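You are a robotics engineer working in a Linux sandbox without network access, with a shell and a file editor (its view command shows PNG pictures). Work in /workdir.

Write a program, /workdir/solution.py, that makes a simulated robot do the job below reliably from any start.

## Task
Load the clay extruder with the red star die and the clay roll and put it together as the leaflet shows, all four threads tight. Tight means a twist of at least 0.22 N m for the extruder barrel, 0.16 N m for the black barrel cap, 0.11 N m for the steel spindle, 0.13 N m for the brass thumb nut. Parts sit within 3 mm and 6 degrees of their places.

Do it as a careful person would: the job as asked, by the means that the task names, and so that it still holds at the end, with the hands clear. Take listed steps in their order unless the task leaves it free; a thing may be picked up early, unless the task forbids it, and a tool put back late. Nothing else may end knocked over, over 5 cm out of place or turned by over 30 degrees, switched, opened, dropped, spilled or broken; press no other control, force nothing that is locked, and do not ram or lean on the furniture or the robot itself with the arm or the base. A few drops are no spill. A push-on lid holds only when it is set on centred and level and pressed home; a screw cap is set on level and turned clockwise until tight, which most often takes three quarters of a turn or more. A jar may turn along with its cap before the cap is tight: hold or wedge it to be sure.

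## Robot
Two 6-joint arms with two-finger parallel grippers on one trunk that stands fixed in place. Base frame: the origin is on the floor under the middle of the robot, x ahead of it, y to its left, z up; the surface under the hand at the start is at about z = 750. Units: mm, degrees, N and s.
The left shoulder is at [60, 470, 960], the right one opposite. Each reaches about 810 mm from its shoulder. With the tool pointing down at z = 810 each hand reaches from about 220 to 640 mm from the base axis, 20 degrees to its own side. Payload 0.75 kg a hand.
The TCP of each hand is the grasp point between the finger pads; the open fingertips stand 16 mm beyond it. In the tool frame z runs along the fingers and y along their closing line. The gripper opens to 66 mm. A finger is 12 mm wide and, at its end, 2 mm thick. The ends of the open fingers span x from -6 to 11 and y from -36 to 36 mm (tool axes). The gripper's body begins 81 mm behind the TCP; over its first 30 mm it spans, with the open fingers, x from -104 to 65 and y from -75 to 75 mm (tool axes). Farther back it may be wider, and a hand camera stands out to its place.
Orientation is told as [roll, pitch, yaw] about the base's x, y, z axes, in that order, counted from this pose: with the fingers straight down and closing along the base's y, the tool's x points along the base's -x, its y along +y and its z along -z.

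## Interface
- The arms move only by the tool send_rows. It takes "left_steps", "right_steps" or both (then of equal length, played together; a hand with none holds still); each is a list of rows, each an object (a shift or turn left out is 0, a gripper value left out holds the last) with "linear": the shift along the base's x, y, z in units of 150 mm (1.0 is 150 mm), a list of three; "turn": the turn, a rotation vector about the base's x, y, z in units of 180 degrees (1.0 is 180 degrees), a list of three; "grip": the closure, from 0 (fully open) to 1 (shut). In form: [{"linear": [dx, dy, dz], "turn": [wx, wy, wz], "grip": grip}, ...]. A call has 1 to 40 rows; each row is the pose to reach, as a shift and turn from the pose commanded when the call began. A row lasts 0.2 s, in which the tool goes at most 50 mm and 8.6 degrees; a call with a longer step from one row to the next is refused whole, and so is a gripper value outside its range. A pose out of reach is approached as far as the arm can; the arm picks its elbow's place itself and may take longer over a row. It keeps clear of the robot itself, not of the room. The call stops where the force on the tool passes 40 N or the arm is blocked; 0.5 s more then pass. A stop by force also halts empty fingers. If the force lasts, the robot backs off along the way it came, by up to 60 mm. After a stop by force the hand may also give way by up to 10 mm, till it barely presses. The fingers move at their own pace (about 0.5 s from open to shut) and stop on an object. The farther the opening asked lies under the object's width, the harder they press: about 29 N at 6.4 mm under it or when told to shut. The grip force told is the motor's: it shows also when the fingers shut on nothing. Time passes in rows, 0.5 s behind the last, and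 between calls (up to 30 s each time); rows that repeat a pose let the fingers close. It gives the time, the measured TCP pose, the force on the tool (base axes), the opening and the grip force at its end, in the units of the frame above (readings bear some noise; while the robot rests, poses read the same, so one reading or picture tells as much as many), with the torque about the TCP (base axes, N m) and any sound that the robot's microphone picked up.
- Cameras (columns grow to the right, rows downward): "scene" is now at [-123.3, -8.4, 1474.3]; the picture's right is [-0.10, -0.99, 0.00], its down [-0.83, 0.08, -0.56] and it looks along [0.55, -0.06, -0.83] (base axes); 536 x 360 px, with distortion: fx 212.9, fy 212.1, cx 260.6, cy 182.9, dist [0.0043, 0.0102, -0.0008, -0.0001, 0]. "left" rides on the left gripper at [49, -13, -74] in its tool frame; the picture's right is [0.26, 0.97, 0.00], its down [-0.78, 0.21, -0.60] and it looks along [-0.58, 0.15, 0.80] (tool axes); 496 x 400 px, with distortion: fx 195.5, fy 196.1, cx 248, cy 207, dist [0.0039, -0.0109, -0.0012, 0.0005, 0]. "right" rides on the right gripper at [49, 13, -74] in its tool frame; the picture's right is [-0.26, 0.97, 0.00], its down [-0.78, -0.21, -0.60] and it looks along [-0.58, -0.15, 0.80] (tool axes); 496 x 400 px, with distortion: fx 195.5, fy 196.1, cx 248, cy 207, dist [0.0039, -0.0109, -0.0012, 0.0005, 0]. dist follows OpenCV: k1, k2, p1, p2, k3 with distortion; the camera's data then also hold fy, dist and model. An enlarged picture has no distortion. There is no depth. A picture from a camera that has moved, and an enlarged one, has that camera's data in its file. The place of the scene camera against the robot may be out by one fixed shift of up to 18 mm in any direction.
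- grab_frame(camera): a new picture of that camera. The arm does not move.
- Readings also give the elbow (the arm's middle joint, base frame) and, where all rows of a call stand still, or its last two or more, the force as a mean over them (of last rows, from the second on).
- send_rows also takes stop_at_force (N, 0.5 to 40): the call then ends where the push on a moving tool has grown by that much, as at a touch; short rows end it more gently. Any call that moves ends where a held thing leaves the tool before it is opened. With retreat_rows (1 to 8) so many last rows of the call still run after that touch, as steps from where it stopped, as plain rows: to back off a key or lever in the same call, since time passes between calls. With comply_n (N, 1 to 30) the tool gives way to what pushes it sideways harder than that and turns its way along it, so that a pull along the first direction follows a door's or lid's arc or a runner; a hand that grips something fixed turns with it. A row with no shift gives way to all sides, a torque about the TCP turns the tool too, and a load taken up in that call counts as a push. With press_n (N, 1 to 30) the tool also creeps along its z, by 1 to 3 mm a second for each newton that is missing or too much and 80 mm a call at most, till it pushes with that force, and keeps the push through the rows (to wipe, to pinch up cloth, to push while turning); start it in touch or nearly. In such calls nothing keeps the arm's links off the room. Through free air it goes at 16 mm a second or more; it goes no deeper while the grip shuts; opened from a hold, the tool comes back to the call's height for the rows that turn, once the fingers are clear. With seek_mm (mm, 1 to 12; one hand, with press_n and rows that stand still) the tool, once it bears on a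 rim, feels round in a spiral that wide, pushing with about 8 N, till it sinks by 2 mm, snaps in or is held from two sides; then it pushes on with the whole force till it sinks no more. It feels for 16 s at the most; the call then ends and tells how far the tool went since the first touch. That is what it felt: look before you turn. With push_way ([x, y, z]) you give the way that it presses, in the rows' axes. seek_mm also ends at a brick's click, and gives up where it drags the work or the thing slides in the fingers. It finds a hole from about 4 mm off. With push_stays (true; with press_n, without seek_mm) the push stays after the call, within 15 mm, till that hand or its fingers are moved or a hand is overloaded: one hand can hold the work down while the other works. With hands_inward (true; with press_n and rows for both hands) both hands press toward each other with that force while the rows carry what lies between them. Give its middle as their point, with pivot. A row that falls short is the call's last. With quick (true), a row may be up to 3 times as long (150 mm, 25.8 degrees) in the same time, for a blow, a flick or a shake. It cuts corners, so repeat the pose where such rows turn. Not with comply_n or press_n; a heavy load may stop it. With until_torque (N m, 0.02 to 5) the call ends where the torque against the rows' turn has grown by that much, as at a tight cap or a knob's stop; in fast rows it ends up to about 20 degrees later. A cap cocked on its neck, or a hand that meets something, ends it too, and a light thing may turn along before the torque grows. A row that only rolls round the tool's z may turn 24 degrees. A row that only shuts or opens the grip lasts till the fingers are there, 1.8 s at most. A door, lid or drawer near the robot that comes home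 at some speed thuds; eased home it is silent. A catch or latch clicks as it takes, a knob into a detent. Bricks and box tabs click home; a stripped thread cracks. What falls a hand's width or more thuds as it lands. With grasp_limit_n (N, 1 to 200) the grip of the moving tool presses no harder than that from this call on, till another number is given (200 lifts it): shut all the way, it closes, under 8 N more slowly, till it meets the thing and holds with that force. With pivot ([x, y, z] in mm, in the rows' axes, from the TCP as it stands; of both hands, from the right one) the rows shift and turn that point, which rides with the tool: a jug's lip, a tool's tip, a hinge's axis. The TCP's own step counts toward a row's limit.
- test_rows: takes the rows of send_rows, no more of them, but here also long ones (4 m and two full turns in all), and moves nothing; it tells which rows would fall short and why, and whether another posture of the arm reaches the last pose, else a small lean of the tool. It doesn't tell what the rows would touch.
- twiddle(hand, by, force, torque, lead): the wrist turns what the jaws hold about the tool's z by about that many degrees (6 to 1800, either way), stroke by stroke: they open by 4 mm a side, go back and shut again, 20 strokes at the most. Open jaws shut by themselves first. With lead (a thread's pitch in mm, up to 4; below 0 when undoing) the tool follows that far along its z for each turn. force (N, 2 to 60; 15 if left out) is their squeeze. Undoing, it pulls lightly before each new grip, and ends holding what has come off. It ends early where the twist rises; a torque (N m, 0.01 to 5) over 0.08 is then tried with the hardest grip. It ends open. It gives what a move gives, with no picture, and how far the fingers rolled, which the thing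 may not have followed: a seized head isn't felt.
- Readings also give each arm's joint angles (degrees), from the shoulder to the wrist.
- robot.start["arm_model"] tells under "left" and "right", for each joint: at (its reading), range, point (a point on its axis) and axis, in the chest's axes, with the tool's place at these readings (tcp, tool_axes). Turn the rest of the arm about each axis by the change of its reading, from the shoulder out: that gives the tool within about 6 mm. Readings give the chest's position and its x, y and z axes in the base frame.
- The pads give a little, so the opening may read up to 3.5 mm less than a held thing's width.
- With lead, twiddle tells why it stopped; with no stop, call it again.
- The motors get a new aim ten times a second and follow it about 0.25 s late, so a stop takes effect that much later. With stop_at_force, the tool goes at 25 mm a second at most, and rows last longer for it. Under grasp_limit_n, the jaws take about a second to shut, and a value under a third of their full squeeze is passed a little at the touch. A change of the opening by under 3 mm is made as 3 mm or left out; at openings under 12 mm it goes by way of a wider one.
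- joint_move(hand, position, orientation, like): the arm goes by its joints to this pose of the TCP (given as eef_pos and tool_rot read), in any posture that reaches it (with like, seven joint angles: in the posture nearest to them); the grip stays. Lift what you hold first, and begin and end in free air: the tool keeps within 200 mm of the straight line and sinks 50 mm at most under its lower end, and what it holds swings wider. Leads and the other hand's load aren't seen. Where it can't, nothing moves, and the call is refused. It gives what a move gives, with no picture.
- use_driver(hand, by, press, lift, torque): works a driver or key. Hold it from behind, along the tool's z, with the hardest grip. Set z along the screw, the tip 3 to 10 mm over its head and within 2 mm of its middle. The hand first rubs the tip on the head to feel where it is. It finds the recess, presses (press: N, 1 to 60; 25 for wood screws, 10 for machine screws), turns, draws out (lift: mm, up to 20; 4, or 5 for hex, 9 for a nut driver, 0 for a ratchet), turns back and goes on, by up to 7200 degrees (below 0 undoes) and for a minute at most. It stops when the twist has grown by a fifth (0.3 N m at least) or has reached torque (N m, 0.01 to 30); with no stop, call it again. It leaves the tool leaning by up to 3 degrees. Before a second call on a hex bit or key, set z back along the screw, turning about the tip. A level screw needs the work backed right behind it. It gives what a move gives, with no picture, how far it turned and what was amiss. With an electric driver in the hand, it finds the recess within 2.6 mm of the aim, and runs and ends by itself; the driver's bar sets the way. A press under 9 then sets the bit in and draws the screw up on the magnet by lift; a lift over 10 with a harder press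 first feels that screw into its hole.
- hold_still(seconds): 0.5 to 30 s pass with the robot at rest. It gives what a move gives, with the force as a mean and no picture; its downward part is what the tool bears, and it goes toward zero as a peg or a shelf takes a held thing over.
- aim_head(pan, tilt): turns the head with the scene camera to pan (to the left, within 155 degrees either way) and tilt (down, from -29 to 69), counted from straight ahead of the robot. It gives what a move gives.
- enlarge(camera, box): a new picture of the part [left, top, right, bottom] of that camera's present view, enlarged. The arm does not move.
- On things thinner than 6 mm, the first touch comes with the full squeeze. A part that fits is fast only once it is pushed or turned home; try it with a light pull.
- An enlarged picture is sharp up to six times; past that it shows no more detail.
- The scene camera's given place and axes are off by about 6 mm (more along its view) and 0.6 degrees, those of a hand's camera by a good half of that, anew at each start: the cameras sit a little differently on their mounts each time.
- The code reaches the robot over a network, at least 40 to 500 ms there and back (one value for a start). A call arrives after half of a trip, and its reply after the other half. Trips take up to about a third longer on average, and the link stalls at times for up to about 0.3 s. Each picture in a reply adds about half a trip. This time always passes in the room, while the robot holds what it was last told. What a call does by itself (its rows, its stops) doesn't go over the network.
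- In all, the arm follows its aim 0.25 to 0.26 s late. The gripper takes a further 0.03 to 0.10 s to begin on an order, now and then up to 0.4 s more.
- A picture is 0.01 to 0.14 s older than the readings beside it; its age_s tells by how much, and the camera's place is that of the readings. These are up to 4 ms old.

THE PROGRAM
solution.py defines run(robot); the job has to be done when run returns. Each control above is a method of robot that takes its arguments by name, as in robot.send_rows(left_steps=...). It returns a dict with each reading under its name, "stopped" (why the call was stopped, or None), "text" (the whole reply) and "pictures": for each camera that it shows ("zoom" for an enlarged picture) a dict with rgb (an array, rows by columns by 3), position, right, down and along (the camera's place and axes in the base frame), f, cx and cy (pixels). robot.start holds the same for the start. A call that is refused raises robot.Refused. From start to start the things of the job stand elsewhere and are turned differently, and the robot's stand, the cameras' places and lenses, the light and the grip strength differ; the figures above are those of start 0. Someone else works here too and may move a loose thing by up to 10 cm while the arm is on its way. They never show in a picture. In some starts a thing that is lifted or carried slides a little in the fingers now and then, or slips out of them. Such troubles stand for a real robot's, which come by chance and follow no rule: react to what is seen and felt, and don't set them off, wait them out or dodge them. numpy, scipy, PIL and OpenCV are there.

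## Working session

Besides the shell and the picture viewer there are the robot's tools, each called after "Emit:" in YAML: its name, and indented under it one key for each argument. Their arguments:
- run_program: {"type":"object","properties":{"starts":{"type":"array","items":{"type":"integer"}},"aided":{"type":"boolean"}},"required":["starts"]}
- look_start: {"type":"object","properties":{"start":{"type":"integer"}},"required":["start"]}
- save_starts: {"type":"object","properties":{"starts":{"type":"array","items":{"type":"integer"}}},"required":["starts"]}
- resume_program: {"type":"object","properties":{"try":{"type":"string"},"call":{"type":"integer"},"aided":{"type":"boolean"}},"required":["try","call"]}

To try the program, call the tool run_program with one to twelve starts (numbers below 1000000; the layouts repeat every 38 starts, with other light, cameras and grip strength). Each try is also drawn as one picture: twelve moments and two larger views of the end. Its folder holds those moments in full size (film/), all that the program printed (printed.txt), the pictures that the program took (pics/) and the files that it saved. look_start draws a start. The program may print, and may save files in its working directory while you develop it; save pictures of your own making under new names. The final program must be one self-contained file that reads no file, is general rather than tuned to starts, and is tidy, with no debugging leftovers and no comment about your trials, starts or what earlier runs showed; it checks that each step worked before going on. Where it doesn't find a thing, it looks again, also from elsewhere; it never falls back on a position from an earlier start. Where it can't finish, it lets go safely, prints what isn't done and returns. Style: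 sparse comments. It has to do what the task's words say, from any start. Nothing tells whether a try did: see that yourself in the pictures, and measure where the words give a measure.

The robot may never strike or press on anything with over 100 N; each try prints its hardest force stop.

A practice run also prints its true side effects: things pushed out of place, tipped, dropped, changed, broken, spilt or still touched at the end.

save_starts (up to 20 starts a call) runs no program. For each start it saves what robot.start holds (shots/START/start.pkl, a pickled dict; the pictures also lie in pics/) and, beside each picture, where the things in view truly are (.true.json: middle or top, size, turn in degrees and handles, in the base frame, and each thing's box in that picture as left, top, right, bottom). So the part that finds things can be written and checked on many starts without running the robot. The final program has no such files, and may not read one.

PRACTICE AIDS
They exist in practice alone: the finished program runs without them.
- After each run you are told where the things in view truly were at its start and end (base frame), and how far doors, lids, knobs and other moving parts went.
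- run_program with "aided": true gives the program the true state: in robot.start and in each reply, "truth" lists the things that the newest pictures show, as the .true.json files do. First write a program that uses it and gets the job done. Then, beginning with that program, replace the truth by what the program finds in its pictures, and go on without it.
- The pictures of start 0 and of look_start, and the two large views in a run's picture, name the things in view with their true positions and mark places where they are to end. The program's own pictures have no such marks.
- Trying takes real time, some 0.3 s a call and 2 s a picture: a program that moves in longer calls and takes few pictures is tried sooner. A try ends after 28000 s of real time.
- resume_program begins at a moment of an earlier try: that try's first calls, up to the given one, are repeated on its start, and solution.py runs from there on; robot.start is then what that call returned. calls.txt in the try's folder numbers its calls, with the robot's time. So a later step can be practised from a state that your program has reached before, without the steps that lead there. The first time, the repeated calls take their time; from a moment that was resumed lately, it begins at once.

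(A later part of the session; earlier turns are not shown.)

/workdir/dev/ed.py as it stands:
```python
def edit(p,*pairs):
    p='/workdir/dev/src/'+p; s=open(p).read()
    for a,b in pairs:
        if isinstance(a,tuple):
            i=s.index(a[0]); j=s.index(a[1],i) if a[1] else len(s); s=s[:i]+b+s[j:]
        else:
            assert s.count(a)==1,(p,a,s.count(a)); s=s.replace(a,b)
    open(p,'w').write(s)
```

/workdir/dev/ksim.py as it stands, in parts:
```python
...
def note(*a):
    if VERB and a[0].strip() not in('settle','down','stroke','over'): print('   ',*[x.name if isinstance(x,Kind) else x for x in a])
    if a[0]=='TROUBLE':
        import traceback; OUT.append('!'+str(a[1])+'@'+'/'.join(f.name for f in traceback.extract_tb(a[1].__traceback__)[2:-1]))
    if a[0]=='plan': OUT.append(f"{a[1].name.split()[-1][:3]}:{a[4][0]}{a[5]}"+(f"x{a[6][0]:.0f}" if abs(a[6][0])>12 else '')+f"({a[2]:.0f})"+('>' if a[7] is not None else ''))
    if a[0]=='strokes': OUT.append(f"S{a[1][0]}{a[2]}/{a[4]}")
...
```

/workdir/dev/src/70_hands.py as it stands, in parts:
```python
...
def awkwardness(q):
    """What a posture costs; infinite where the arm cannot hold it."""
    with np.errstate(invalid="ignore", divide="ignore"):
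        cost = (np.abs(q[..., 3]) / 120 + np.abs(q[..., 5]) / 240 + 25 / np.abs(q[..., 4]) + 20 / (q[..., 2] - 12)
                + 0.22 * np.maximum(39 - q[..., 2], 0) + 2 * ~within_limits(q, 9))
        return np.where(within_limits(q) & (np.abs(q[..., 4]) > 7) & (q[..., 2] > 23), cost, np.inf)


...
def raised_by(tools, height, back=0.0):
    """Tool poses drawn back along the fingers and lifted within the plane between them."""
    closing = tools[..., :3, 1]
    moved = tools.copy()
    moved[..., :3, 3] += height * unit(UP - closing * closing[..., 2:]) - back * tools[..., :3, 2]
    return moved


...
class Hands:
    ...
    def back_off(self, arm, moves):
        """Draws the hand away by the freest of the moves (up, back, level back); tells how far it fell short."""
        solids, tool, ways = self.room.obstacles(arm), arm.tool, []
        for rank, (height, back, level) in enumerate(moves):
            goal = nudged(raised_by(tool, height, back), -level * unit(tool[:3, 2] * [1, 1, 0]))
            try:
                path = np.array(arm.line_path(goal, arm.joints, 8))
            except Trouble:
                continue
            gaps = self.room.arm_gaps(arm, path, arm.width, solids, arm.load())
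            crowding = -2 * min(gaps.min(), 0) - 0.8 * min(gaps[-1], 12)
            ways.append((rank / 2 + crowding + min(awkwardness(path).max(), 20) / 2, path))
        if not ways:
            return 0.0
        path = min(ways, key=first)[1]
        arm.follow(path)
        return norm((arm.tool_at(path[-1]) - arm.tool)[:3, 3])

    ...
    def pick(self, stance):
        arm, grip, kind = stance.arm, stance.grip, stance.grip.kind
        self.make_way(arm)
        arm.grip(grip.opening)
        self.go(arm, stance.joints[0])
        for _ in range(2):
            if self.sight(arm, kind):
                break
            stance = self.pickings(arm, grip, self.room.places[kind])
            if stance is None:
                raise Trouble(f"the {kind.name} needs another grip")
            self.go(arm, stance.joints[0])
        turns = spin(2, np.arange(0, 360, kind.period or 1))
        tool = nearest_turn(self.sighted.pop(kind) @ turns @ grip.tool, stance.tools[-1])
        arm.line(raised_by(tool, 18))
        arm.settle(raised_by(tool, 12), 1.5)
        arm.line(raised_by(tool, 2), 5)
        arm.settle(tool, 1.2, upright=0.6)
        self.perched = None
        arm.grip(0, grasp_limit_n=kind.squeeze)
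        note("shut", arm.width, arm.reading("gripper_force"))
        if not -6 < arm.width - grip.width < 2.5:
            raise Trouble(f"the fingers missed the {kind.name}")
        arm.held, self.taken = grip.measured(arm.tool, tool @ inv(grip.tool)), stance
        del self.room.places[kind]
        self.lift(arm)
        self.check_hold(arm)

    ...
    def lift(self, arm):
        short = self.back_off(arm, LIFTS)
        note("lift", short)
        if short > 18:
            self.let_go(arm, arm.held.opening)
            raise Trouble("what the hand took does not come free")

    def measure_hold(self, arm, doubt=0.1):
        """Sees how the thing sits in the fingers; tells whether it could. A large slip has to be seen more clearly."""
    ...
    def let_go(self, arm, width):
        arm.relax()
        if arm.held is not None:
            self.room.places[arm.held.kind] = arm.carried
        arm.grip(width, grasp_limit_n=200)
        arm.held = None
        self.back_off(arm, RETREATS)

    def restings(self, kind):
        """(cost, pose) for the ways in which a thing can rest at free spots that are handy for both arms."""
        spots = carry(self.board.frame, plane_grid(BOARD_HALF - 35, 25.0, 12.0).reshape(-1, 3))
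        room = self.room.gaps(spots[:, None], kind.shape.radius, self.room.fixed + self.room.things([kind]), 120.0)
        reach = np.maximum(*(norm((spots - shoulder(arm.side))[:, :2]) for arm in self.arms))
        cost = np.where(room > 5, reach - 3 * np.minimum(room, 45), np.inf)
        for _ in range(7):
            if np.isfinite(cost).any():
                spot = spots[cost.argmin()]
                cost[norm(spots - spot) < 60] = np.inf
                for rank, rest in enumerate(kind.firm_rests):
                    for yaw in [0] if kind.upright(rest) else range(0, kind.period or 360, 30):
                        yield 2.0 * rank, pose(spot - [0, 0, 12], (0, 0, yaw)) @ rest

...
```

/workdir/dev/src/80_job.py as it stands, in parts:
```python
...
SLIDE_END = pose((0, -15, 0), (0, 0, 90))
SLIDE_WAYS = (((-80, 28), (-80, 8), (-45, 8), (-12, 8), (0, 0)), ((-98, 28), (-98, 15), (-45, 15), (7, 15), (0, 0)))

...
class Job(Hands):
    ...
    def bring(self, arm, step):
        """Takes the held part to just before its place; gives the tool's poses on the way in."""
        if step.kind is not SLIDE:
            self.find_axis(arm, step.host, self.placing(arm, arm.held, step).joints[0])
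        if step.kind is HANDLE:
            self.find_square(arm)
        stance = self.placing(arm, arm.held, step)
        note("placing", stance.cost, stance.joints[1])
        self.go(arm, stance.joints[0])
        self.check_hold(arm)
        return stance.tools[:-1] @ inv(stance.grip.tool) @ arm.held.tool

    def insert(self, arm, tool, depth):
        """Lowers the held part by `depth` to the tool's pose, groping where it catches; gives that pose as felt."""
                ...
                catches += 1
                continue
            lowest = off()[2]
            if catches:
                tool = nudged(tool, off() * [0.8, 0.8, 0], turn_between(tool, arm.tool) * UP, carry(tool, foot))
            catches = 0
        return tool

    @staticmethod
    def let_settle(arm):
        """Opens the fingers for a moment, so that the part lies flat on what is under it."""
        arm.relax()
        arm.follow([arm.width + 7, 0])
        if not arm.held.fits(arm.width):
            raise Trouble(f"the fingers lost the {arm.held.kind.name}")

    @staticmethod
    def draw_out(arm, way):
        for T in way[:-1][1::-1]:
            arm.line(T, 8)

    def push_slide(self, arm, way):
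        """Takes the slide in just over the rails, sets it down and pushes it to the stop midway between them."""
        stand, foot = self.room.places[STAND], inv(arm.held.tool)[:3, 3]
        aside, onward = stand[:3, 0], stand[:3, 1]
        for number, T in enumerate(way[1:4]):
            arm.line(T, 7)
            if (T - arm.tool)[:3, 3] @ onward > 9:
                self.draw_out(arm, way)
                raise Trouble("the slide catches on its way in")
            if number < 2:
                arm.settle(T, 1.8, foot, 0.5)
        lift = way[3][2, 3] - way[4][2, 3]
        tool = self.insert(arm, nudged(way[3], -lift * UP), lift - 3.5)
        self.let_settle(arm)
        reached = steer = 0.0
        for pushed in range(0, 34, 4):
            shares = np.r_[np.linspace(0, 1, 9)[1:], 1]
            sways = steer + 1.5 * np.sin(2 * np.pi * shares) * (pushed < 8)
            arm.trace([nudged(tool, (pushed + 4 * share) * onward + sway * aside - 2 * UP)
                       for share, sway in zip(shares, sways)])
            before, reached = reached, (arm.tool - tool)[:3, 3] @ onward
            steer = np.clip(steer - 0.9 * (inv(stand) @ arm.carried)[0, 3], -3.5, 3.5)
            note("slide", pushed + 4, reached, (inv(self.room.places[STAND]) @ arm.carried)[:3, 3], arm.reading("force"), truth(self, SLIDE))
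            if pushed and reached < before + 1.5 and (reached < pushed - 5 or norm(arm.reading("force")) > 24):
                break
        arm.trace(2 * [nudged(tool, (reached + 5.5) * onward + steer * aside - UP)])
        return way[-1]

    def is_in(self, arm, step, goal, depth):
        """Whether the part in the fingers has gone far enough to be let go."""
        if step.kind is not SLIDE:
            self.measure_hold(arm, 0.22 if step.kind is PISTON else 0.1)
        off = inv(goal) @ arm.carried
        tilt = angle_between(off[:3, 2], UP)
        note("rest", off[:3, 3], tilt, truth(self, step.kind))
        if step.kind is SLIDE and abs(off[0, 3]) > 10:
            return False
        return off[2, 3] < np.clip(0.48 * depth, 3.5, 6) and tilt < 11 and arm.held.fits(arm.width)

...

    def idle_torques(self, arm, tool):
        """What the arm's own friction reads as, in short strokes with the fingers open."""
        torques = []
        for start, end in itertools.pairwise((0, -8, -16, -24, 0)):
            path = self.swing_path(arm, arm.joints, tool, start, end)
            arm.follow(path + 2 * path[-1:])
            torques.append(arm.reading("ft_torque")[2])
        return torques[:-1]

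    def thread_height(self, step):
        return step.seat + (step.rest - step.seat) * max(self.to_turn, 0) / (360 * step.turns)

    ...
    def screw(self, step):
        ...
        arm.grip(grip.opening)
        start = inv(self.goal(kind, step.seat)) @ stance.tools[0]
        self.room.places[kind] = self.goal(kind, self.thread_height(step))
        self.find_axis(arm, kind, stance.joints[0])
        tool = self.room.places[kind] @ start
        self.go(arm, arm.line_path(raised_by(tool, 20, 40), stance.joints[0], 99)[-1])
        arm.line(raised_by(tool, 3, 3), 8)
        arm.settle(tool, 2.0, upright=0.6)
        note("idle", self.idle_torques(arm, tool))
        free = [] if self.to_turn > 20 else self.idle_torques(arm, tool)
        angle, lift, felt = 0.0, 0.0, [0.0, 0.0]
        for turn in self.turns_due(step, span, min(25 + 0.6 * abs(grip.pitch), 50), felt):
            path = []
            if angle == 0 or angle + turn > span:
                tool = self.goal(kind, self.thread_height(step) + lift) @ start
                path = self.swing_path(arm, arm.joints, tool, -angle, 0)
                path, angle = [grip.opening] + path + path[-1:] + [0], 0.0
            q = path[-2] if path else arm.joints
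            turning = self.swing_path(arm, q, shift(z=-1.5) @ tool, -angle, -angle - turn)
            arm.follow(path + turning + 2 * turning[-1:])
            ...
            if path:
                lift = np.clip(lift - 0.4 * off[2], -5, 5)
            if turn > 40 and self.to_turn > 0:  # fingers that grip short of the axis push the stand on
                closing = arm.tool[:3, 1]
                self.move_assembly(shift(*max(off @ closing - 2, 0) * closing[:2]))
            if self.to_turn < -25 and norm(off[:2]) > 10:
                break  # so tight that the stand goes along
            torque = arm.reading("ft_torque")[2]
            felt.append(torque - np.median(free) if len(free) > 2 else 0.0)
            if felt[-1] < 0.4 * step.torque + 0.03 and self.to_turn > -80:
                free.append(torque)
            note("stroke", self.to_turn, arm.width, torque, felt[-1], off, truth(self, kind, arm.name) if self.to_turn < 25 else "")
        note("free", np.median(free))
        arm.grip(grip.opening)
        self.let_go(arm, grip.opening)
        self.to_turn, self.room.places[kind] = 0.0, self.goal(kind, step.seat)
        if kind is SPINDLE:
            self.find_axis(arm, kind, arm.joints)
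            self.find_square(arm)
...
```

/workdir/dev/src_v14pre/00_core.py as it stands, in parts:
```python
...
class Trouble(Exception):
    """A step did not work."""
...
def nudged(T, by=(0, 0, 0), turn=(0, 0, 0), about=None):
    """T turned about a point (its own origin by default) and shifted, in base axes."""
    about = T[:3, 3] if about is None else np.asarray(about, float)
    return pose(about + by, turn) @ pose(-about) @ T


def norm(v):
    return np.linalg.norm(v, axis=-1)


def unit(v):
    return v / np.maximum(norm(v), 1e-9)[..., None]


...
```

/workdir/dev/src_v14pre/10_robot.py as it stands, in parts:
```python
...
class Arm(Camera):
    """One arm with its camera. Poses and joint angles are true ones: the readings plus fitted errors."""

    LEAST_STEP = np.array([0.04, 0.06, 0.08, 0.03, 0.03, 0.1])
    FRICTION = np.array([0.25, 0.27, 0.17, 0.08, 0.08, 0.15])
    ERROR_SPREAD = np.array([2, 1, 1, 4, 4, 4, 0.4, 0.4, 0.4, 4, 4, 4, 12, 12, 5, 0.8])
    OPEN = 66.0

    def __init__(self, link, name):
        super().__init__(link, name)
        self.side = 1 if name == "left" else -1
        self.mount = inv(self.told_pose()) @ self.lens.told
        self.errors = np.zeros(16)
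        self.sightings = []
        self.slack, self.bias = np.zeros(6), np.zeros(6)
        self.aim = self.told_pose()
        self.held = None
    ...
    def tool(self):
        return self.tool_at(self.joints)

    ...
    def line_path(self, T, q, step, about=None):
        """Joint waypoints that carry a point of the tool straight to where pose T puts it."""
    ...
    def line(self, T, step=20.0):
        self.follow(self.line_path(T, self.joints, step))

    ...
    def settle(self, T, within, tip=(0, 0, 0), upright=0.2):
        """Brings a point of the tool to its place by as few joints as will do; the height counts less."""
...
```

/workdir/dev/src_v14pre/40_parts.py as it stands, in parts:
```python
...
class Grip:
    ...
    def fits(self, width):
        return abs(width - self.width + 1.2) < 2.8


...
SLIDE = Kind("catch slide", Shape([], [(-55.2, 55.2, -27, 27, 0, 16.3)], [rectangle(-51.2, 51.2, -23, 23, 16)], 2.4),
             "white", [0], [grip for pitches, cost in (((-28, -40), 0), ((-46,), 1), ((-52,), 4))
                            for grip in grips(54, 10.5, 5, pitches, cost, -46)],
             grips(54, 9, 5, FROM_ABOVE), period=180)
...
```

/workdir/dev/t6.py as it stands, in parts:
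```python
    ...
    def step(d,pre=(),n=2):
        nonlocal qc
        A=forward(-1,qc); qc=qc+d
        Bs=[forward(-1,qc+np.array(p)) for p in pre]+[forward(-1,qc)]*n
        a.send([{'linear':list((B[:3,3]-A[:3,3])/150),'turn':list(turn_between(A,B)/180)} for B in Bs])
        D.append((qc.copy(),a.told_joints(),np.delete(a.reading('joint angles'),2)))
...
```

```bash
cd /workdir/runs; grep -B22 -A8 "TROUBLE" 056_start102/log.txt | grep -v settle | cut -c1-190; for d in 056_start*; do echo $d $(grep -E " (idle|free) " $d/log.txt | sed 's/np.float64//g; s/^[0-9|]* //' | python3 -c "
import sys,re
for l in sys.stdin:
    print(l.split()[0][0], *[round(float(x),2) for x in re.findall(r'-?\d+\.\d+',l)],end=' ; ' if l[0]=='f' else ' ')"); done
```

```text
484|824 down 1 [-0.05  0.63 15.04] [ 0.31 -0.08 -0.16] [ 6.6  9.8 -3.6]
485|829 down 2 [-1.24  2.08 14.89] [ 0.26 -0.23  0.25] [ 8.2 11.8 -4.3]
486|834 down 3 [ 2.61  0.58 14.44] [ 0.54 -0.15 -0.46] [ 9.  11.9 -4.3]
487|839 down 4 [-2.14  0.56 14.7 ] [ 0.19 -0.04 -0.17] [ 7.8 10.8 -5.2]
488|844 down 5 [ 1.25 -0.1  14.45] [ 0.35 -0.21 -0.26] [ 7.2 11.1 -3.8]
489|850 down 6 [-0.03  3.49 14.49] [ 0.37 -0.29 -0.37] [ 7.9 10.9 -3.9]
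490|855 down 7 [-2.27 -1.27 14.5 ] [ 0.2  -0.12 -0.28] [ 7.9 11.8 -4.4]
491|860 down 8 [ 3.33  0.43 13.65] [ 0.38  0.05 -0.35] [ 8.1 11.5 -5.3]
492|865 down 9 [-3.41  2.55 14.49] [ 0.29 -0.04 -0.07] [ 6.3  8.6 -3.9]
493|870 down 10 [-0.61 -0.85 14.17] [0.06 0.08 0.05] [ 7.7 10.6 -4.9]
494|875 down 11 [ 3.93  1.17 10.2 ] [-0.12 -0.04 -0.46] [ 9.9 12.4 -7.1]
495|877 down 0 [ 0.66 -0.66  5.89] [ 0.16 -0.01 -0.13] [3.4 1.9 4.8]
496|878 down 0 [ 0.7  -0.47  3.39] [ 0.39 -0.11 -0.15] [-4.8 -5.4  5.7]
497|880 down 0 [ 0.75 -0.35  3.41] [ 0.24 -0.32 -0.05] [-2.7 -3.   5.1]
498|884 down 1 [-2.69  4.61  2.21] [ 0.15 -0.33  0.45] [ 9.2 14.8 -5.2]
499|889 down 2 [-8.4   7.6   2.24] [ 0.16 -0.38  1.15] [10.1 15.7 -6.1]
500|894 down 3 [-7.65  8.89  1.75] [ 0.12 -0.26  0.74] [ 3.1 10.3 -5.6]
501|896 down 0 [-1.42  1.5   1.91] [ 0.29 -0.42  0.2 ] [1.2 1.1 5.5]
504|898 look v57 spindle 0.78 [-0.7 -0.1 -0. ] [-1.  -2.   1.6]
506|900 look v58 spindle 0.86 wide [-5.2 -4.5 -2.8]
507|900 rest [-2.14  1.48  3.49] 0.67 T(0,0) z171-242 yaw-152 tilt0
   # 509 joint_move stopped: stopped (right hand): the force on the tool passed its limit at 40 N (the readings are from after the stop); the commanded pose is now the measured one
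509|906 TROUBLE the right arm: stopped (right hand): the force on the tool passed its limit at 40 N (the readings are from after the stop); the commanded pose is now the measured one put_in/
511|910 lift 51.67
survey sta0.74 die1.24 nut1.20 sli0.96 bar0.95 die0.40 spi0.37[599]
527|923 look v60 spindle 0.9 [ 0.  -0.1 -0. ] [3.  0.  1.8]
527|923 in place? spindle 0.9
527|923 strokes left -40 3.99 120 [ 59.28  40.58  53.11 -39.31  76.42  79.34] [ 34.72  39.56  54.91  39.13  74.66 -78.42]
531|948 look v61 spindle 0.68 [-0. -0. -0.] [-1.6  1.  -0. ]
538|961 idle [np.float64(0.15), np.float64(-0.07), np.float64(0.17)]
056_start100 i 0.13 0.1 0.11 f 0.18 ; i 0.17 0.13 0.12 f 0.18 ; i 0.15 0.13 0.1 f 0.17 ; i 0.16 0.15 0.15 f 0.16 ;
056_start101 i 0.17 -0.04 0.11 f 0.17 ; i 0.16 0.15 0.03 f 0.19 ; i 0.18 0.16 0.14 f 0.13 ; i 0.18 0.14 0.16 f 0.16 ;
056_start102 i 0.15 0.13 0.18 f 0.18 ; i 0.13 0.11 0.14 f 0.2 ; i 0.15 -0.07 0.17 f 0.2 ; i 0.09 0.18 0.17 f 0.19 ;
056_start103 i 0.14 0.12 0.09 f 0.15 ; i 0.18 0.13 0.13 f 0.21 ; i 0.14 0.16 0.14 f 0.18 ; i 0.1 0.11 0.09 f 0.16 ;
056_start104 i 0.11 0.07 0.06 f 0.14 ; i 0.14 0.08 0.09 f 0.17 ; i 0.02 0.14 0.07 f 0.23 ; i 0.15 0.05 0.07 f 0.15 ;
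056_start105 i 0.18 0.15 0.17 f 0.18 ; i 0.18 0.21 0.18 f 0.2 ; i 0.18 0.15 0.18 f 0.2 ; i 0.18 0.17 0.18 f 0.21 ;
056_start153 i 0.14 0.13 0.16 f 0.17 ; i 0.17 0.12 0.03 f 0.19 ; i 0.17 0.11 0.12 f 0.22 ; i 0.07 0.09 0.08 f 0.14 ;
056_start159 i 0.12 0.1 0.13 f 0.14 ; i 0.15 0.15 0.15 f 0.16 ; i 0.16 0.12 0.17 f 0.16 ; i 0.17 0.14 0.09 f 0.15 ;
056_start168 i 0.11 0.07 0.04 f 0.14 ; i 0.14 0.08 0.08 f 0.19 ; i 0.18 0.17 0.1 f 0.18 ; i 0.17 0.12 0.13 f 0.13 ; i 0.15 -0.01 0.1 f 0.15 ;
056_start97 i 0.15 0.07 0.08 f 0.15 ; i 0.16 0.01 0.06 f 0.16 ; i 0.13 0.04 0.13 f 0.14 ; i 0.15 0.08 0.08 f 0.14 ;
056_start98 i 0.21 0.12 0.11 f 0.18 ; i 0.18 0.13 0.17 f 0.22 ; i 0.19 0.2 0.21 f 0.18 ; i 0.17 0.17 0.14 i 0.15 0.14 0.11 f 0.08 ;
056_start99 i 0.16 0.15 0.05 f 0.18 ; i 0.16 0.13 0.16 f 0.22 ; i 0.17 0.19 0.17 f 0.24 ; i 0.15 0.16 0.16 f 0.18 ;
```

```bash
cd /workdir/dev; grep -v settle ../runs/056_start98/log.txt | grep -B9 -A26 "TROUBLE" | cut -c1-130 | grep -E "stroke|TROUBLE|free|idle"; cat > /tmp/e2.py <<'E'
import sys; sys.path.insert(0,'/workdir/dev')
from ed import edit
edit('80_job.py',
("(-45, 15), (7, 15), (0, 0)))","(-45, 15), (6, 9), (0, 0)))"),
(("    def idle_torques(self, arm, tool):","    def thread_height(self, step):"),""),
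("""        note("idle", self.idle_torques(arm, tool))
        free = [] if self.to_turn > 20 else self.idle_torques(arm, tool)
        angle, lift, felt = 0.0, 0.0, [0.0, 0.0]
""","""        angle, lift, felt, free = 0.0, 0.0, [0.0, 0.0], 3 * [arm.IDLE_TORQUE]
"""),
("torque - np.median(free) if len(free) > 2 else 0.0","torque - np.median(free)"),
("""            if felt[-1] < 0.4 * step.torque + 0.03 and self.to_turn > -80:
""","""            if felt[-1] < 0.4 * step.torque + 0.03 and self.to_turn > 0:
"""),
("""    @staticmethod
    def draw_out(arm, way):
        for T in way[:-1][1::-1]:
            arm.line(T, 8)
""","""    def draw_out(self, arm, way):
        for T in way[:-1][1::-1]:
            arm.line(T, 8)
            if norm((T - arm.tool)[:3, 3]) > 14:
                self.abandon(arm, "does not come out again")
"""),
("""            if (T - arm.tool)[:3, 3] @ onward > 9:
""","""            if norm((T - arm.tool)[:2, 3]) > 10:
"""),
("for pushed in range(0, 34, 4):","for pushed in range(0, 38, 4):"),
("(reached < pushed - 5 or norm","(reached < pushed - 9 or norm"),
("""        if step.kind is not SLIDE:
            self.measure_hold(arm, 0.22""","""        if not arm.held.fits(arm.width):
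            self.abandon(arm, "has slid in the fingers")
        if step.kind is not SLIDE:
            self.measure_hold(arm, 0.22"""),
(" and tilt < 11 and arm.held.fits(arm.width)"," and tilt < 11"))
edit('70_hands.py',
("""            goal = nudged(raised_by(tool, height, back), -level * unit(tool[:3, 2] * [1, 1, 0]))
            try:
                path = np.array(arm.line_path(goal, arm.joints, 8))
            except Trouble:
                continue
""","""            raised = raised_by(tool, height, back)
            try:
                path = arm.line_path(raised, arm.joints, 8)
                path += arm.line_path(nudged(raised, -level * unit(tool[:3, 2] * [1, 1, 0])), path[-1], 8)
            except Trouble:
                continue
"""),
("min(awkwardness(path).max(), 20)","min(awkwardness(np.array(path)).max(), 20)"),
("""        arm.line(raised_by(tool, 18))
        arm.settle(raised_by(tool, 12), 1.5)
""","""        above = 6 if kind is SLIDE and kind is self.perched else 12
        arm.line(raised_by(tool, 1.5 * above))
        arm.settle(raised_by(tool, above), 1.5)
"""),
("""            self.let_go(arm, arm.held.opening)
            raise Trouble("what the hand took does not come free")
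""","""            self.abandon(arm, "does not come free")
"""),
("""    def restings(self, kind):
""","""    def abandon(self, arm, reason):
        \"\"\"Leaves the held thing where it is, rather than drag on what it is caught in.\"\"\"
        grip = arm.held
        self.let_go(arm, grip.opening)
        raise Trouble(f"the {grip.kind.name} {reason}")

    def restings(self, kind):
"""))
edit('10_robot.py',("    OPEN = 66.0\n","    OPEN = 66.0\n    IDLE_TORQUE = 0.18  # what the joints' friction reads as while the hand turns clockwise\n"))
E
python3 /tmp/e2.py; grep -n -B3 -A3 "def thread_height" src/80_job.py; cat ed.py
```

```text
737|1157 stroke 20.0 25.5 0.15 -0.02 [-2.25  0.72  0.36] T(0,0) z225-238 yaw168 tilt0
739|1158 stroke 10.0 25.5 0.21 0.04 [-2.68  1.19  0.33] T(0,0) z225-238 yaw158 tilt0
741|1163 stroke 0.0 25.5 0.19 0.02 [-0.11 -2.47 -2.62] T(0,0) z225-238 yaw149 tilt0
743|1164 stroke -10.0 25.5 0.19 0.02 [-0.56 -2.02 -2.76] T(0,0) z225-238 yaw139 tilt0
745|1166 stroke -20.0 25.5 0.2 0.02 [-0.98 -1.86 -2.25] T(0,0) z225-238 yaw129 tilt0
747|1168 stroke -30.0 25.5 0.2 0.02 [-1.35 -0.56 -1.69] T(0,0) z225-238 yaw119 tilt0
749|1169 stroke -40.0 25.6 0.36 0.18 [-1.35  0.44 -1.41] T(0,0) z225-238 yaw111 tilt0
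751|1170 stroke -50.0 25.5 0.39 0.21 [-3.14  0.84 -1.07] T(0,0) z225-238 yaw108 tilt0
753|1172 stroke -60.0 25.1 0.47 0.29 [-5.    2.5  -0.51] T(1,1) z225-238 yaw108 tilt0
754|1178 TROUBLE the thumb nut is not between the fingers screw Trouble
767|1184 strokes left -40 5.14 70 [ 55.86  39.71  49.   -28.42  62.15  47.79] [ 39.51  41.65  45.5   30.15  65.71 -51.3 ]
778|1204 idle [np.float64(0.15), np.float64(0.14), np.float64(0.11)]
784|1212 stroke -70.0 25.8 0.36 0.28 [-0.12 -0.89  0.23] T(0,0) z225-238 yaw108 tilt0
786|1214 stroke -80.0 25.6 0.25 0.17 [-0.5  -0.69 -0.3 ] T(0,0) z225-238 yaw108 tilt0
788|1216 stroke -90.0 25.5 0.29 0.21 [-0.39 -0.89 -0.07] T(0,0) z225-238 yaw108 tilt0
790|1217 stroke -100.0 25.5 0.2 0.12 [-0.89 -0.41 -0.3 ] T(0,0) z225-238 yaw107 tilt0
792|1222 stroke -149.0 25.6 0.42 0.34 [-0.45 -1.06 -0.66] T(0,0) z225-238 yaw107 tilt0
794|1227 stroke -198.0 25.6 0.4 0.32 [-1.14 -0.1  -0.99] T(0,0) z225-238 yaw107 tilt0
796|1233 stroke -247.0 25.6 0.41 0.33 [-1.33 -0.11 -0.09] T(0,0) z225-238 yaw106 tilt0
796|1233 free 0.08
422-        arm.follow(path[:np.r_[gaps < min(gaps[0] - 1, 4), True].argmax()])
423-        self.to_turn += turn_between(before, arm.tool)[2]
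424-
425:    def thread_height(self, step):
426-        return step.seat + (step.rest - step.seat) * max(self.to_turn, 0) / (360 * step.turns)
427-
428-    def turns_due(self, step, span, slip, felt):
def edit(p,*pairs):
    p='/workdir/dev/src/'+p; s=open(p).read()
    for a,b in pairs:
        if isinstance(a,tuple):
            i=s.index(a[0]); j=s.index(a[1],i) if a[1] else len(s); s=s[:i]+b+s[j:]
        else:
            assert s.count(a)==1,(p,a,s.count(a)); s=s.replace(a,b)
    open(p,'w').write(s)
```

```bash
cd /workdir/dev; ls; ls src; wc -l src/*; df -h /workdir | tail -1; cat /tmp/e2.py
```

```text
an4.py
base0.py
bench.py
build.py
crops.py
det.py
dev.py
dims.py
ds.py
dv.py
ed.py
exp.py
exp2.py
exp3.py
fit0.py
hooks.py
kin.py
ksim.py
ksim2.py
last.sh
lib.py
lk.py
loc0.py
looks_0.pkl
looks_1.pkl
low.py
meas.py
mkb.py
mont.py
ortho0.py
par.sh
pic.sh
rl.py
rls.py
sim.py
sq.py
src
src_v1
src_v10
src_v11
src_v12
src_v13
src_v14pre
src_v2
src_v3
src_v4_before
src_v5
src_v6
src_v7
src_v8
src_v9
sum.sh
sup.py
t1.py
t10.py
t11.py
t12.py
t13.py
t14.py
t15.py
t16.py
t17.py
t18.py
t19.py
t2.py
t20.py
t21.py
t3.py
t4.py
t5.py
t6.py
t7.py
t8.py
t9.py
00_core.py
10_robot.py
20_board.py
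30_shapes.py
40_parts.py
50_room.py
60_survey.py
70_hands.py
80_job.py
   158 src/00_core.py
   318 src/10_robot.py
   201 src/20_board.py
   266 src/30_shapes.py
   121 src/40_parts.py
   180 src/50_room.py
   182 src/60_survey.py
   473 src/70_hands.py
   522 src/80_job.py
  2421 total
/dev/vda        252G   48G   34G  59% /
import sys; sys.path.insert(0,'/workdir/dev')
from ed import edit
edit('80_job.py',
("(-45, 15), (7, 15), (0, 0)))","(-45, 15), (6, 9), (0, 0)))"),
(("    def idle_torques(self, arm, tool):","    def thread_height(self, step):"),""),
("""        note("idle", self.idle_torques(arm, tool))
        free = [] if self.to_turn > 20 else self.idle_torques(arm, tool)
        angle, lift, felt = 0.0, 0.0, [0.0, 0.0]
""","""        angle, lift, felt, free = 0.0, 0.0, [0.0, 0.0], 3 * [arm.IDLE_TORQUE]
"""),
("torque - np.median(free) if len(free) > 2 else 0.0","torque - np.median(free)"),
("""            if felt[-1] < 0.4 * step.torque + 0.03 and self.to_turn > -80:
""","""            if felt[-1] < 0.4 * step.torque + 0.03 and self.to_turn > 0:
"""),
("""    @staticmethod
    def draw_out(arm, way):
        for T in way[:-1][1::-1]:
            arm.line(T, 8)
""","""    def draw_out(self, arm, way):
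        for T in way[:-1][1::-1]:
            arm.line(T, 8)
            if norm((T - arm.tool)[:3, 3]) > 14:
                self.abandon(arm, "does not come out again")
"""),
("""            if (T - arm.tool)[:3, 3] @ onward > 9:
""","""            if norm((T - arm.tool)[:2, 3]) > 10:
"""),
("for pushed in range(0, 34, 4):","for pushed in range(0, 38, 4):"),
("(reached < pushed - 5 or norm","(reached < pushed - 9 or norm"),
("""        if step.kind is not SLIDE:
            self.measure_hold(arm, 0.22""","""        if not arm.held.fits(arm.width):
            self.abandon(arm, "has slid in the fingers")
        if step.kind is not SLIDE:
            self.measure_hold(arm, 0.22"""),
(" and tilt < 11 and arm.held.fits(arm.width)"," and tilt < 11"))
edit('70_hands.py',
("""            goal = nudged(raised_by(tool, height, back), -level * unit(tool[:3, 2] * [1, 1, 0]))
            try:
                path = np.array(arm.line_path(goal, arm.joints, 8))
            except Trouble:
                continue
""","""            raised = raised_by(tool, height, back)
            try:
                path = arm.line_path(raised, arm.joints, 8)
                path += arm.line_path(nudged(raised, -level * unit(tool[:3, 2] * [1, 1, 0])), path[-1], 8)
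            except Trouble:
                continue
"""),
("min(awkwardness(path).max(), 20)","min(awkwardness(np.array(path)).max(), 20)"),
("""        arm.line(raised_by(tool, 18))
        arm.settle(raised_by(tool, 12), 1.5)
""","""        above = 6 if kind is SLIDE and kind is self.perched else 12
        arm.line(raised_by(tool, 1.5 * above))
        arm.settle(raised_by(tool, above), 1.5)
"""),
("""            self.let_go(arm, arm.held.opening)
            raise Trouble("what the hand took does not come free")
""","""            self.abandon(arm, "does not come free")
"""),
("""    def restings(self, kind):
""","""    def abandon(self, arm, reason):
        \"\"\"Leaves the held thing where it is, rather than drag on what it is caught in.\"\"\"
        grip = arm.held
        self.let_go(arm, grip.opening)
        raise Trouble(f"the {grip.kind.name} {reason}")

    def restings(self, kind):
"""))
edit('10_robot.py',("    OPEN = 66.0\n","    OPEN = 66.0\n    IDLE_TORQUE = 0.18  # what the joints' friction reads as while the hand turns clockwise\n"))
```

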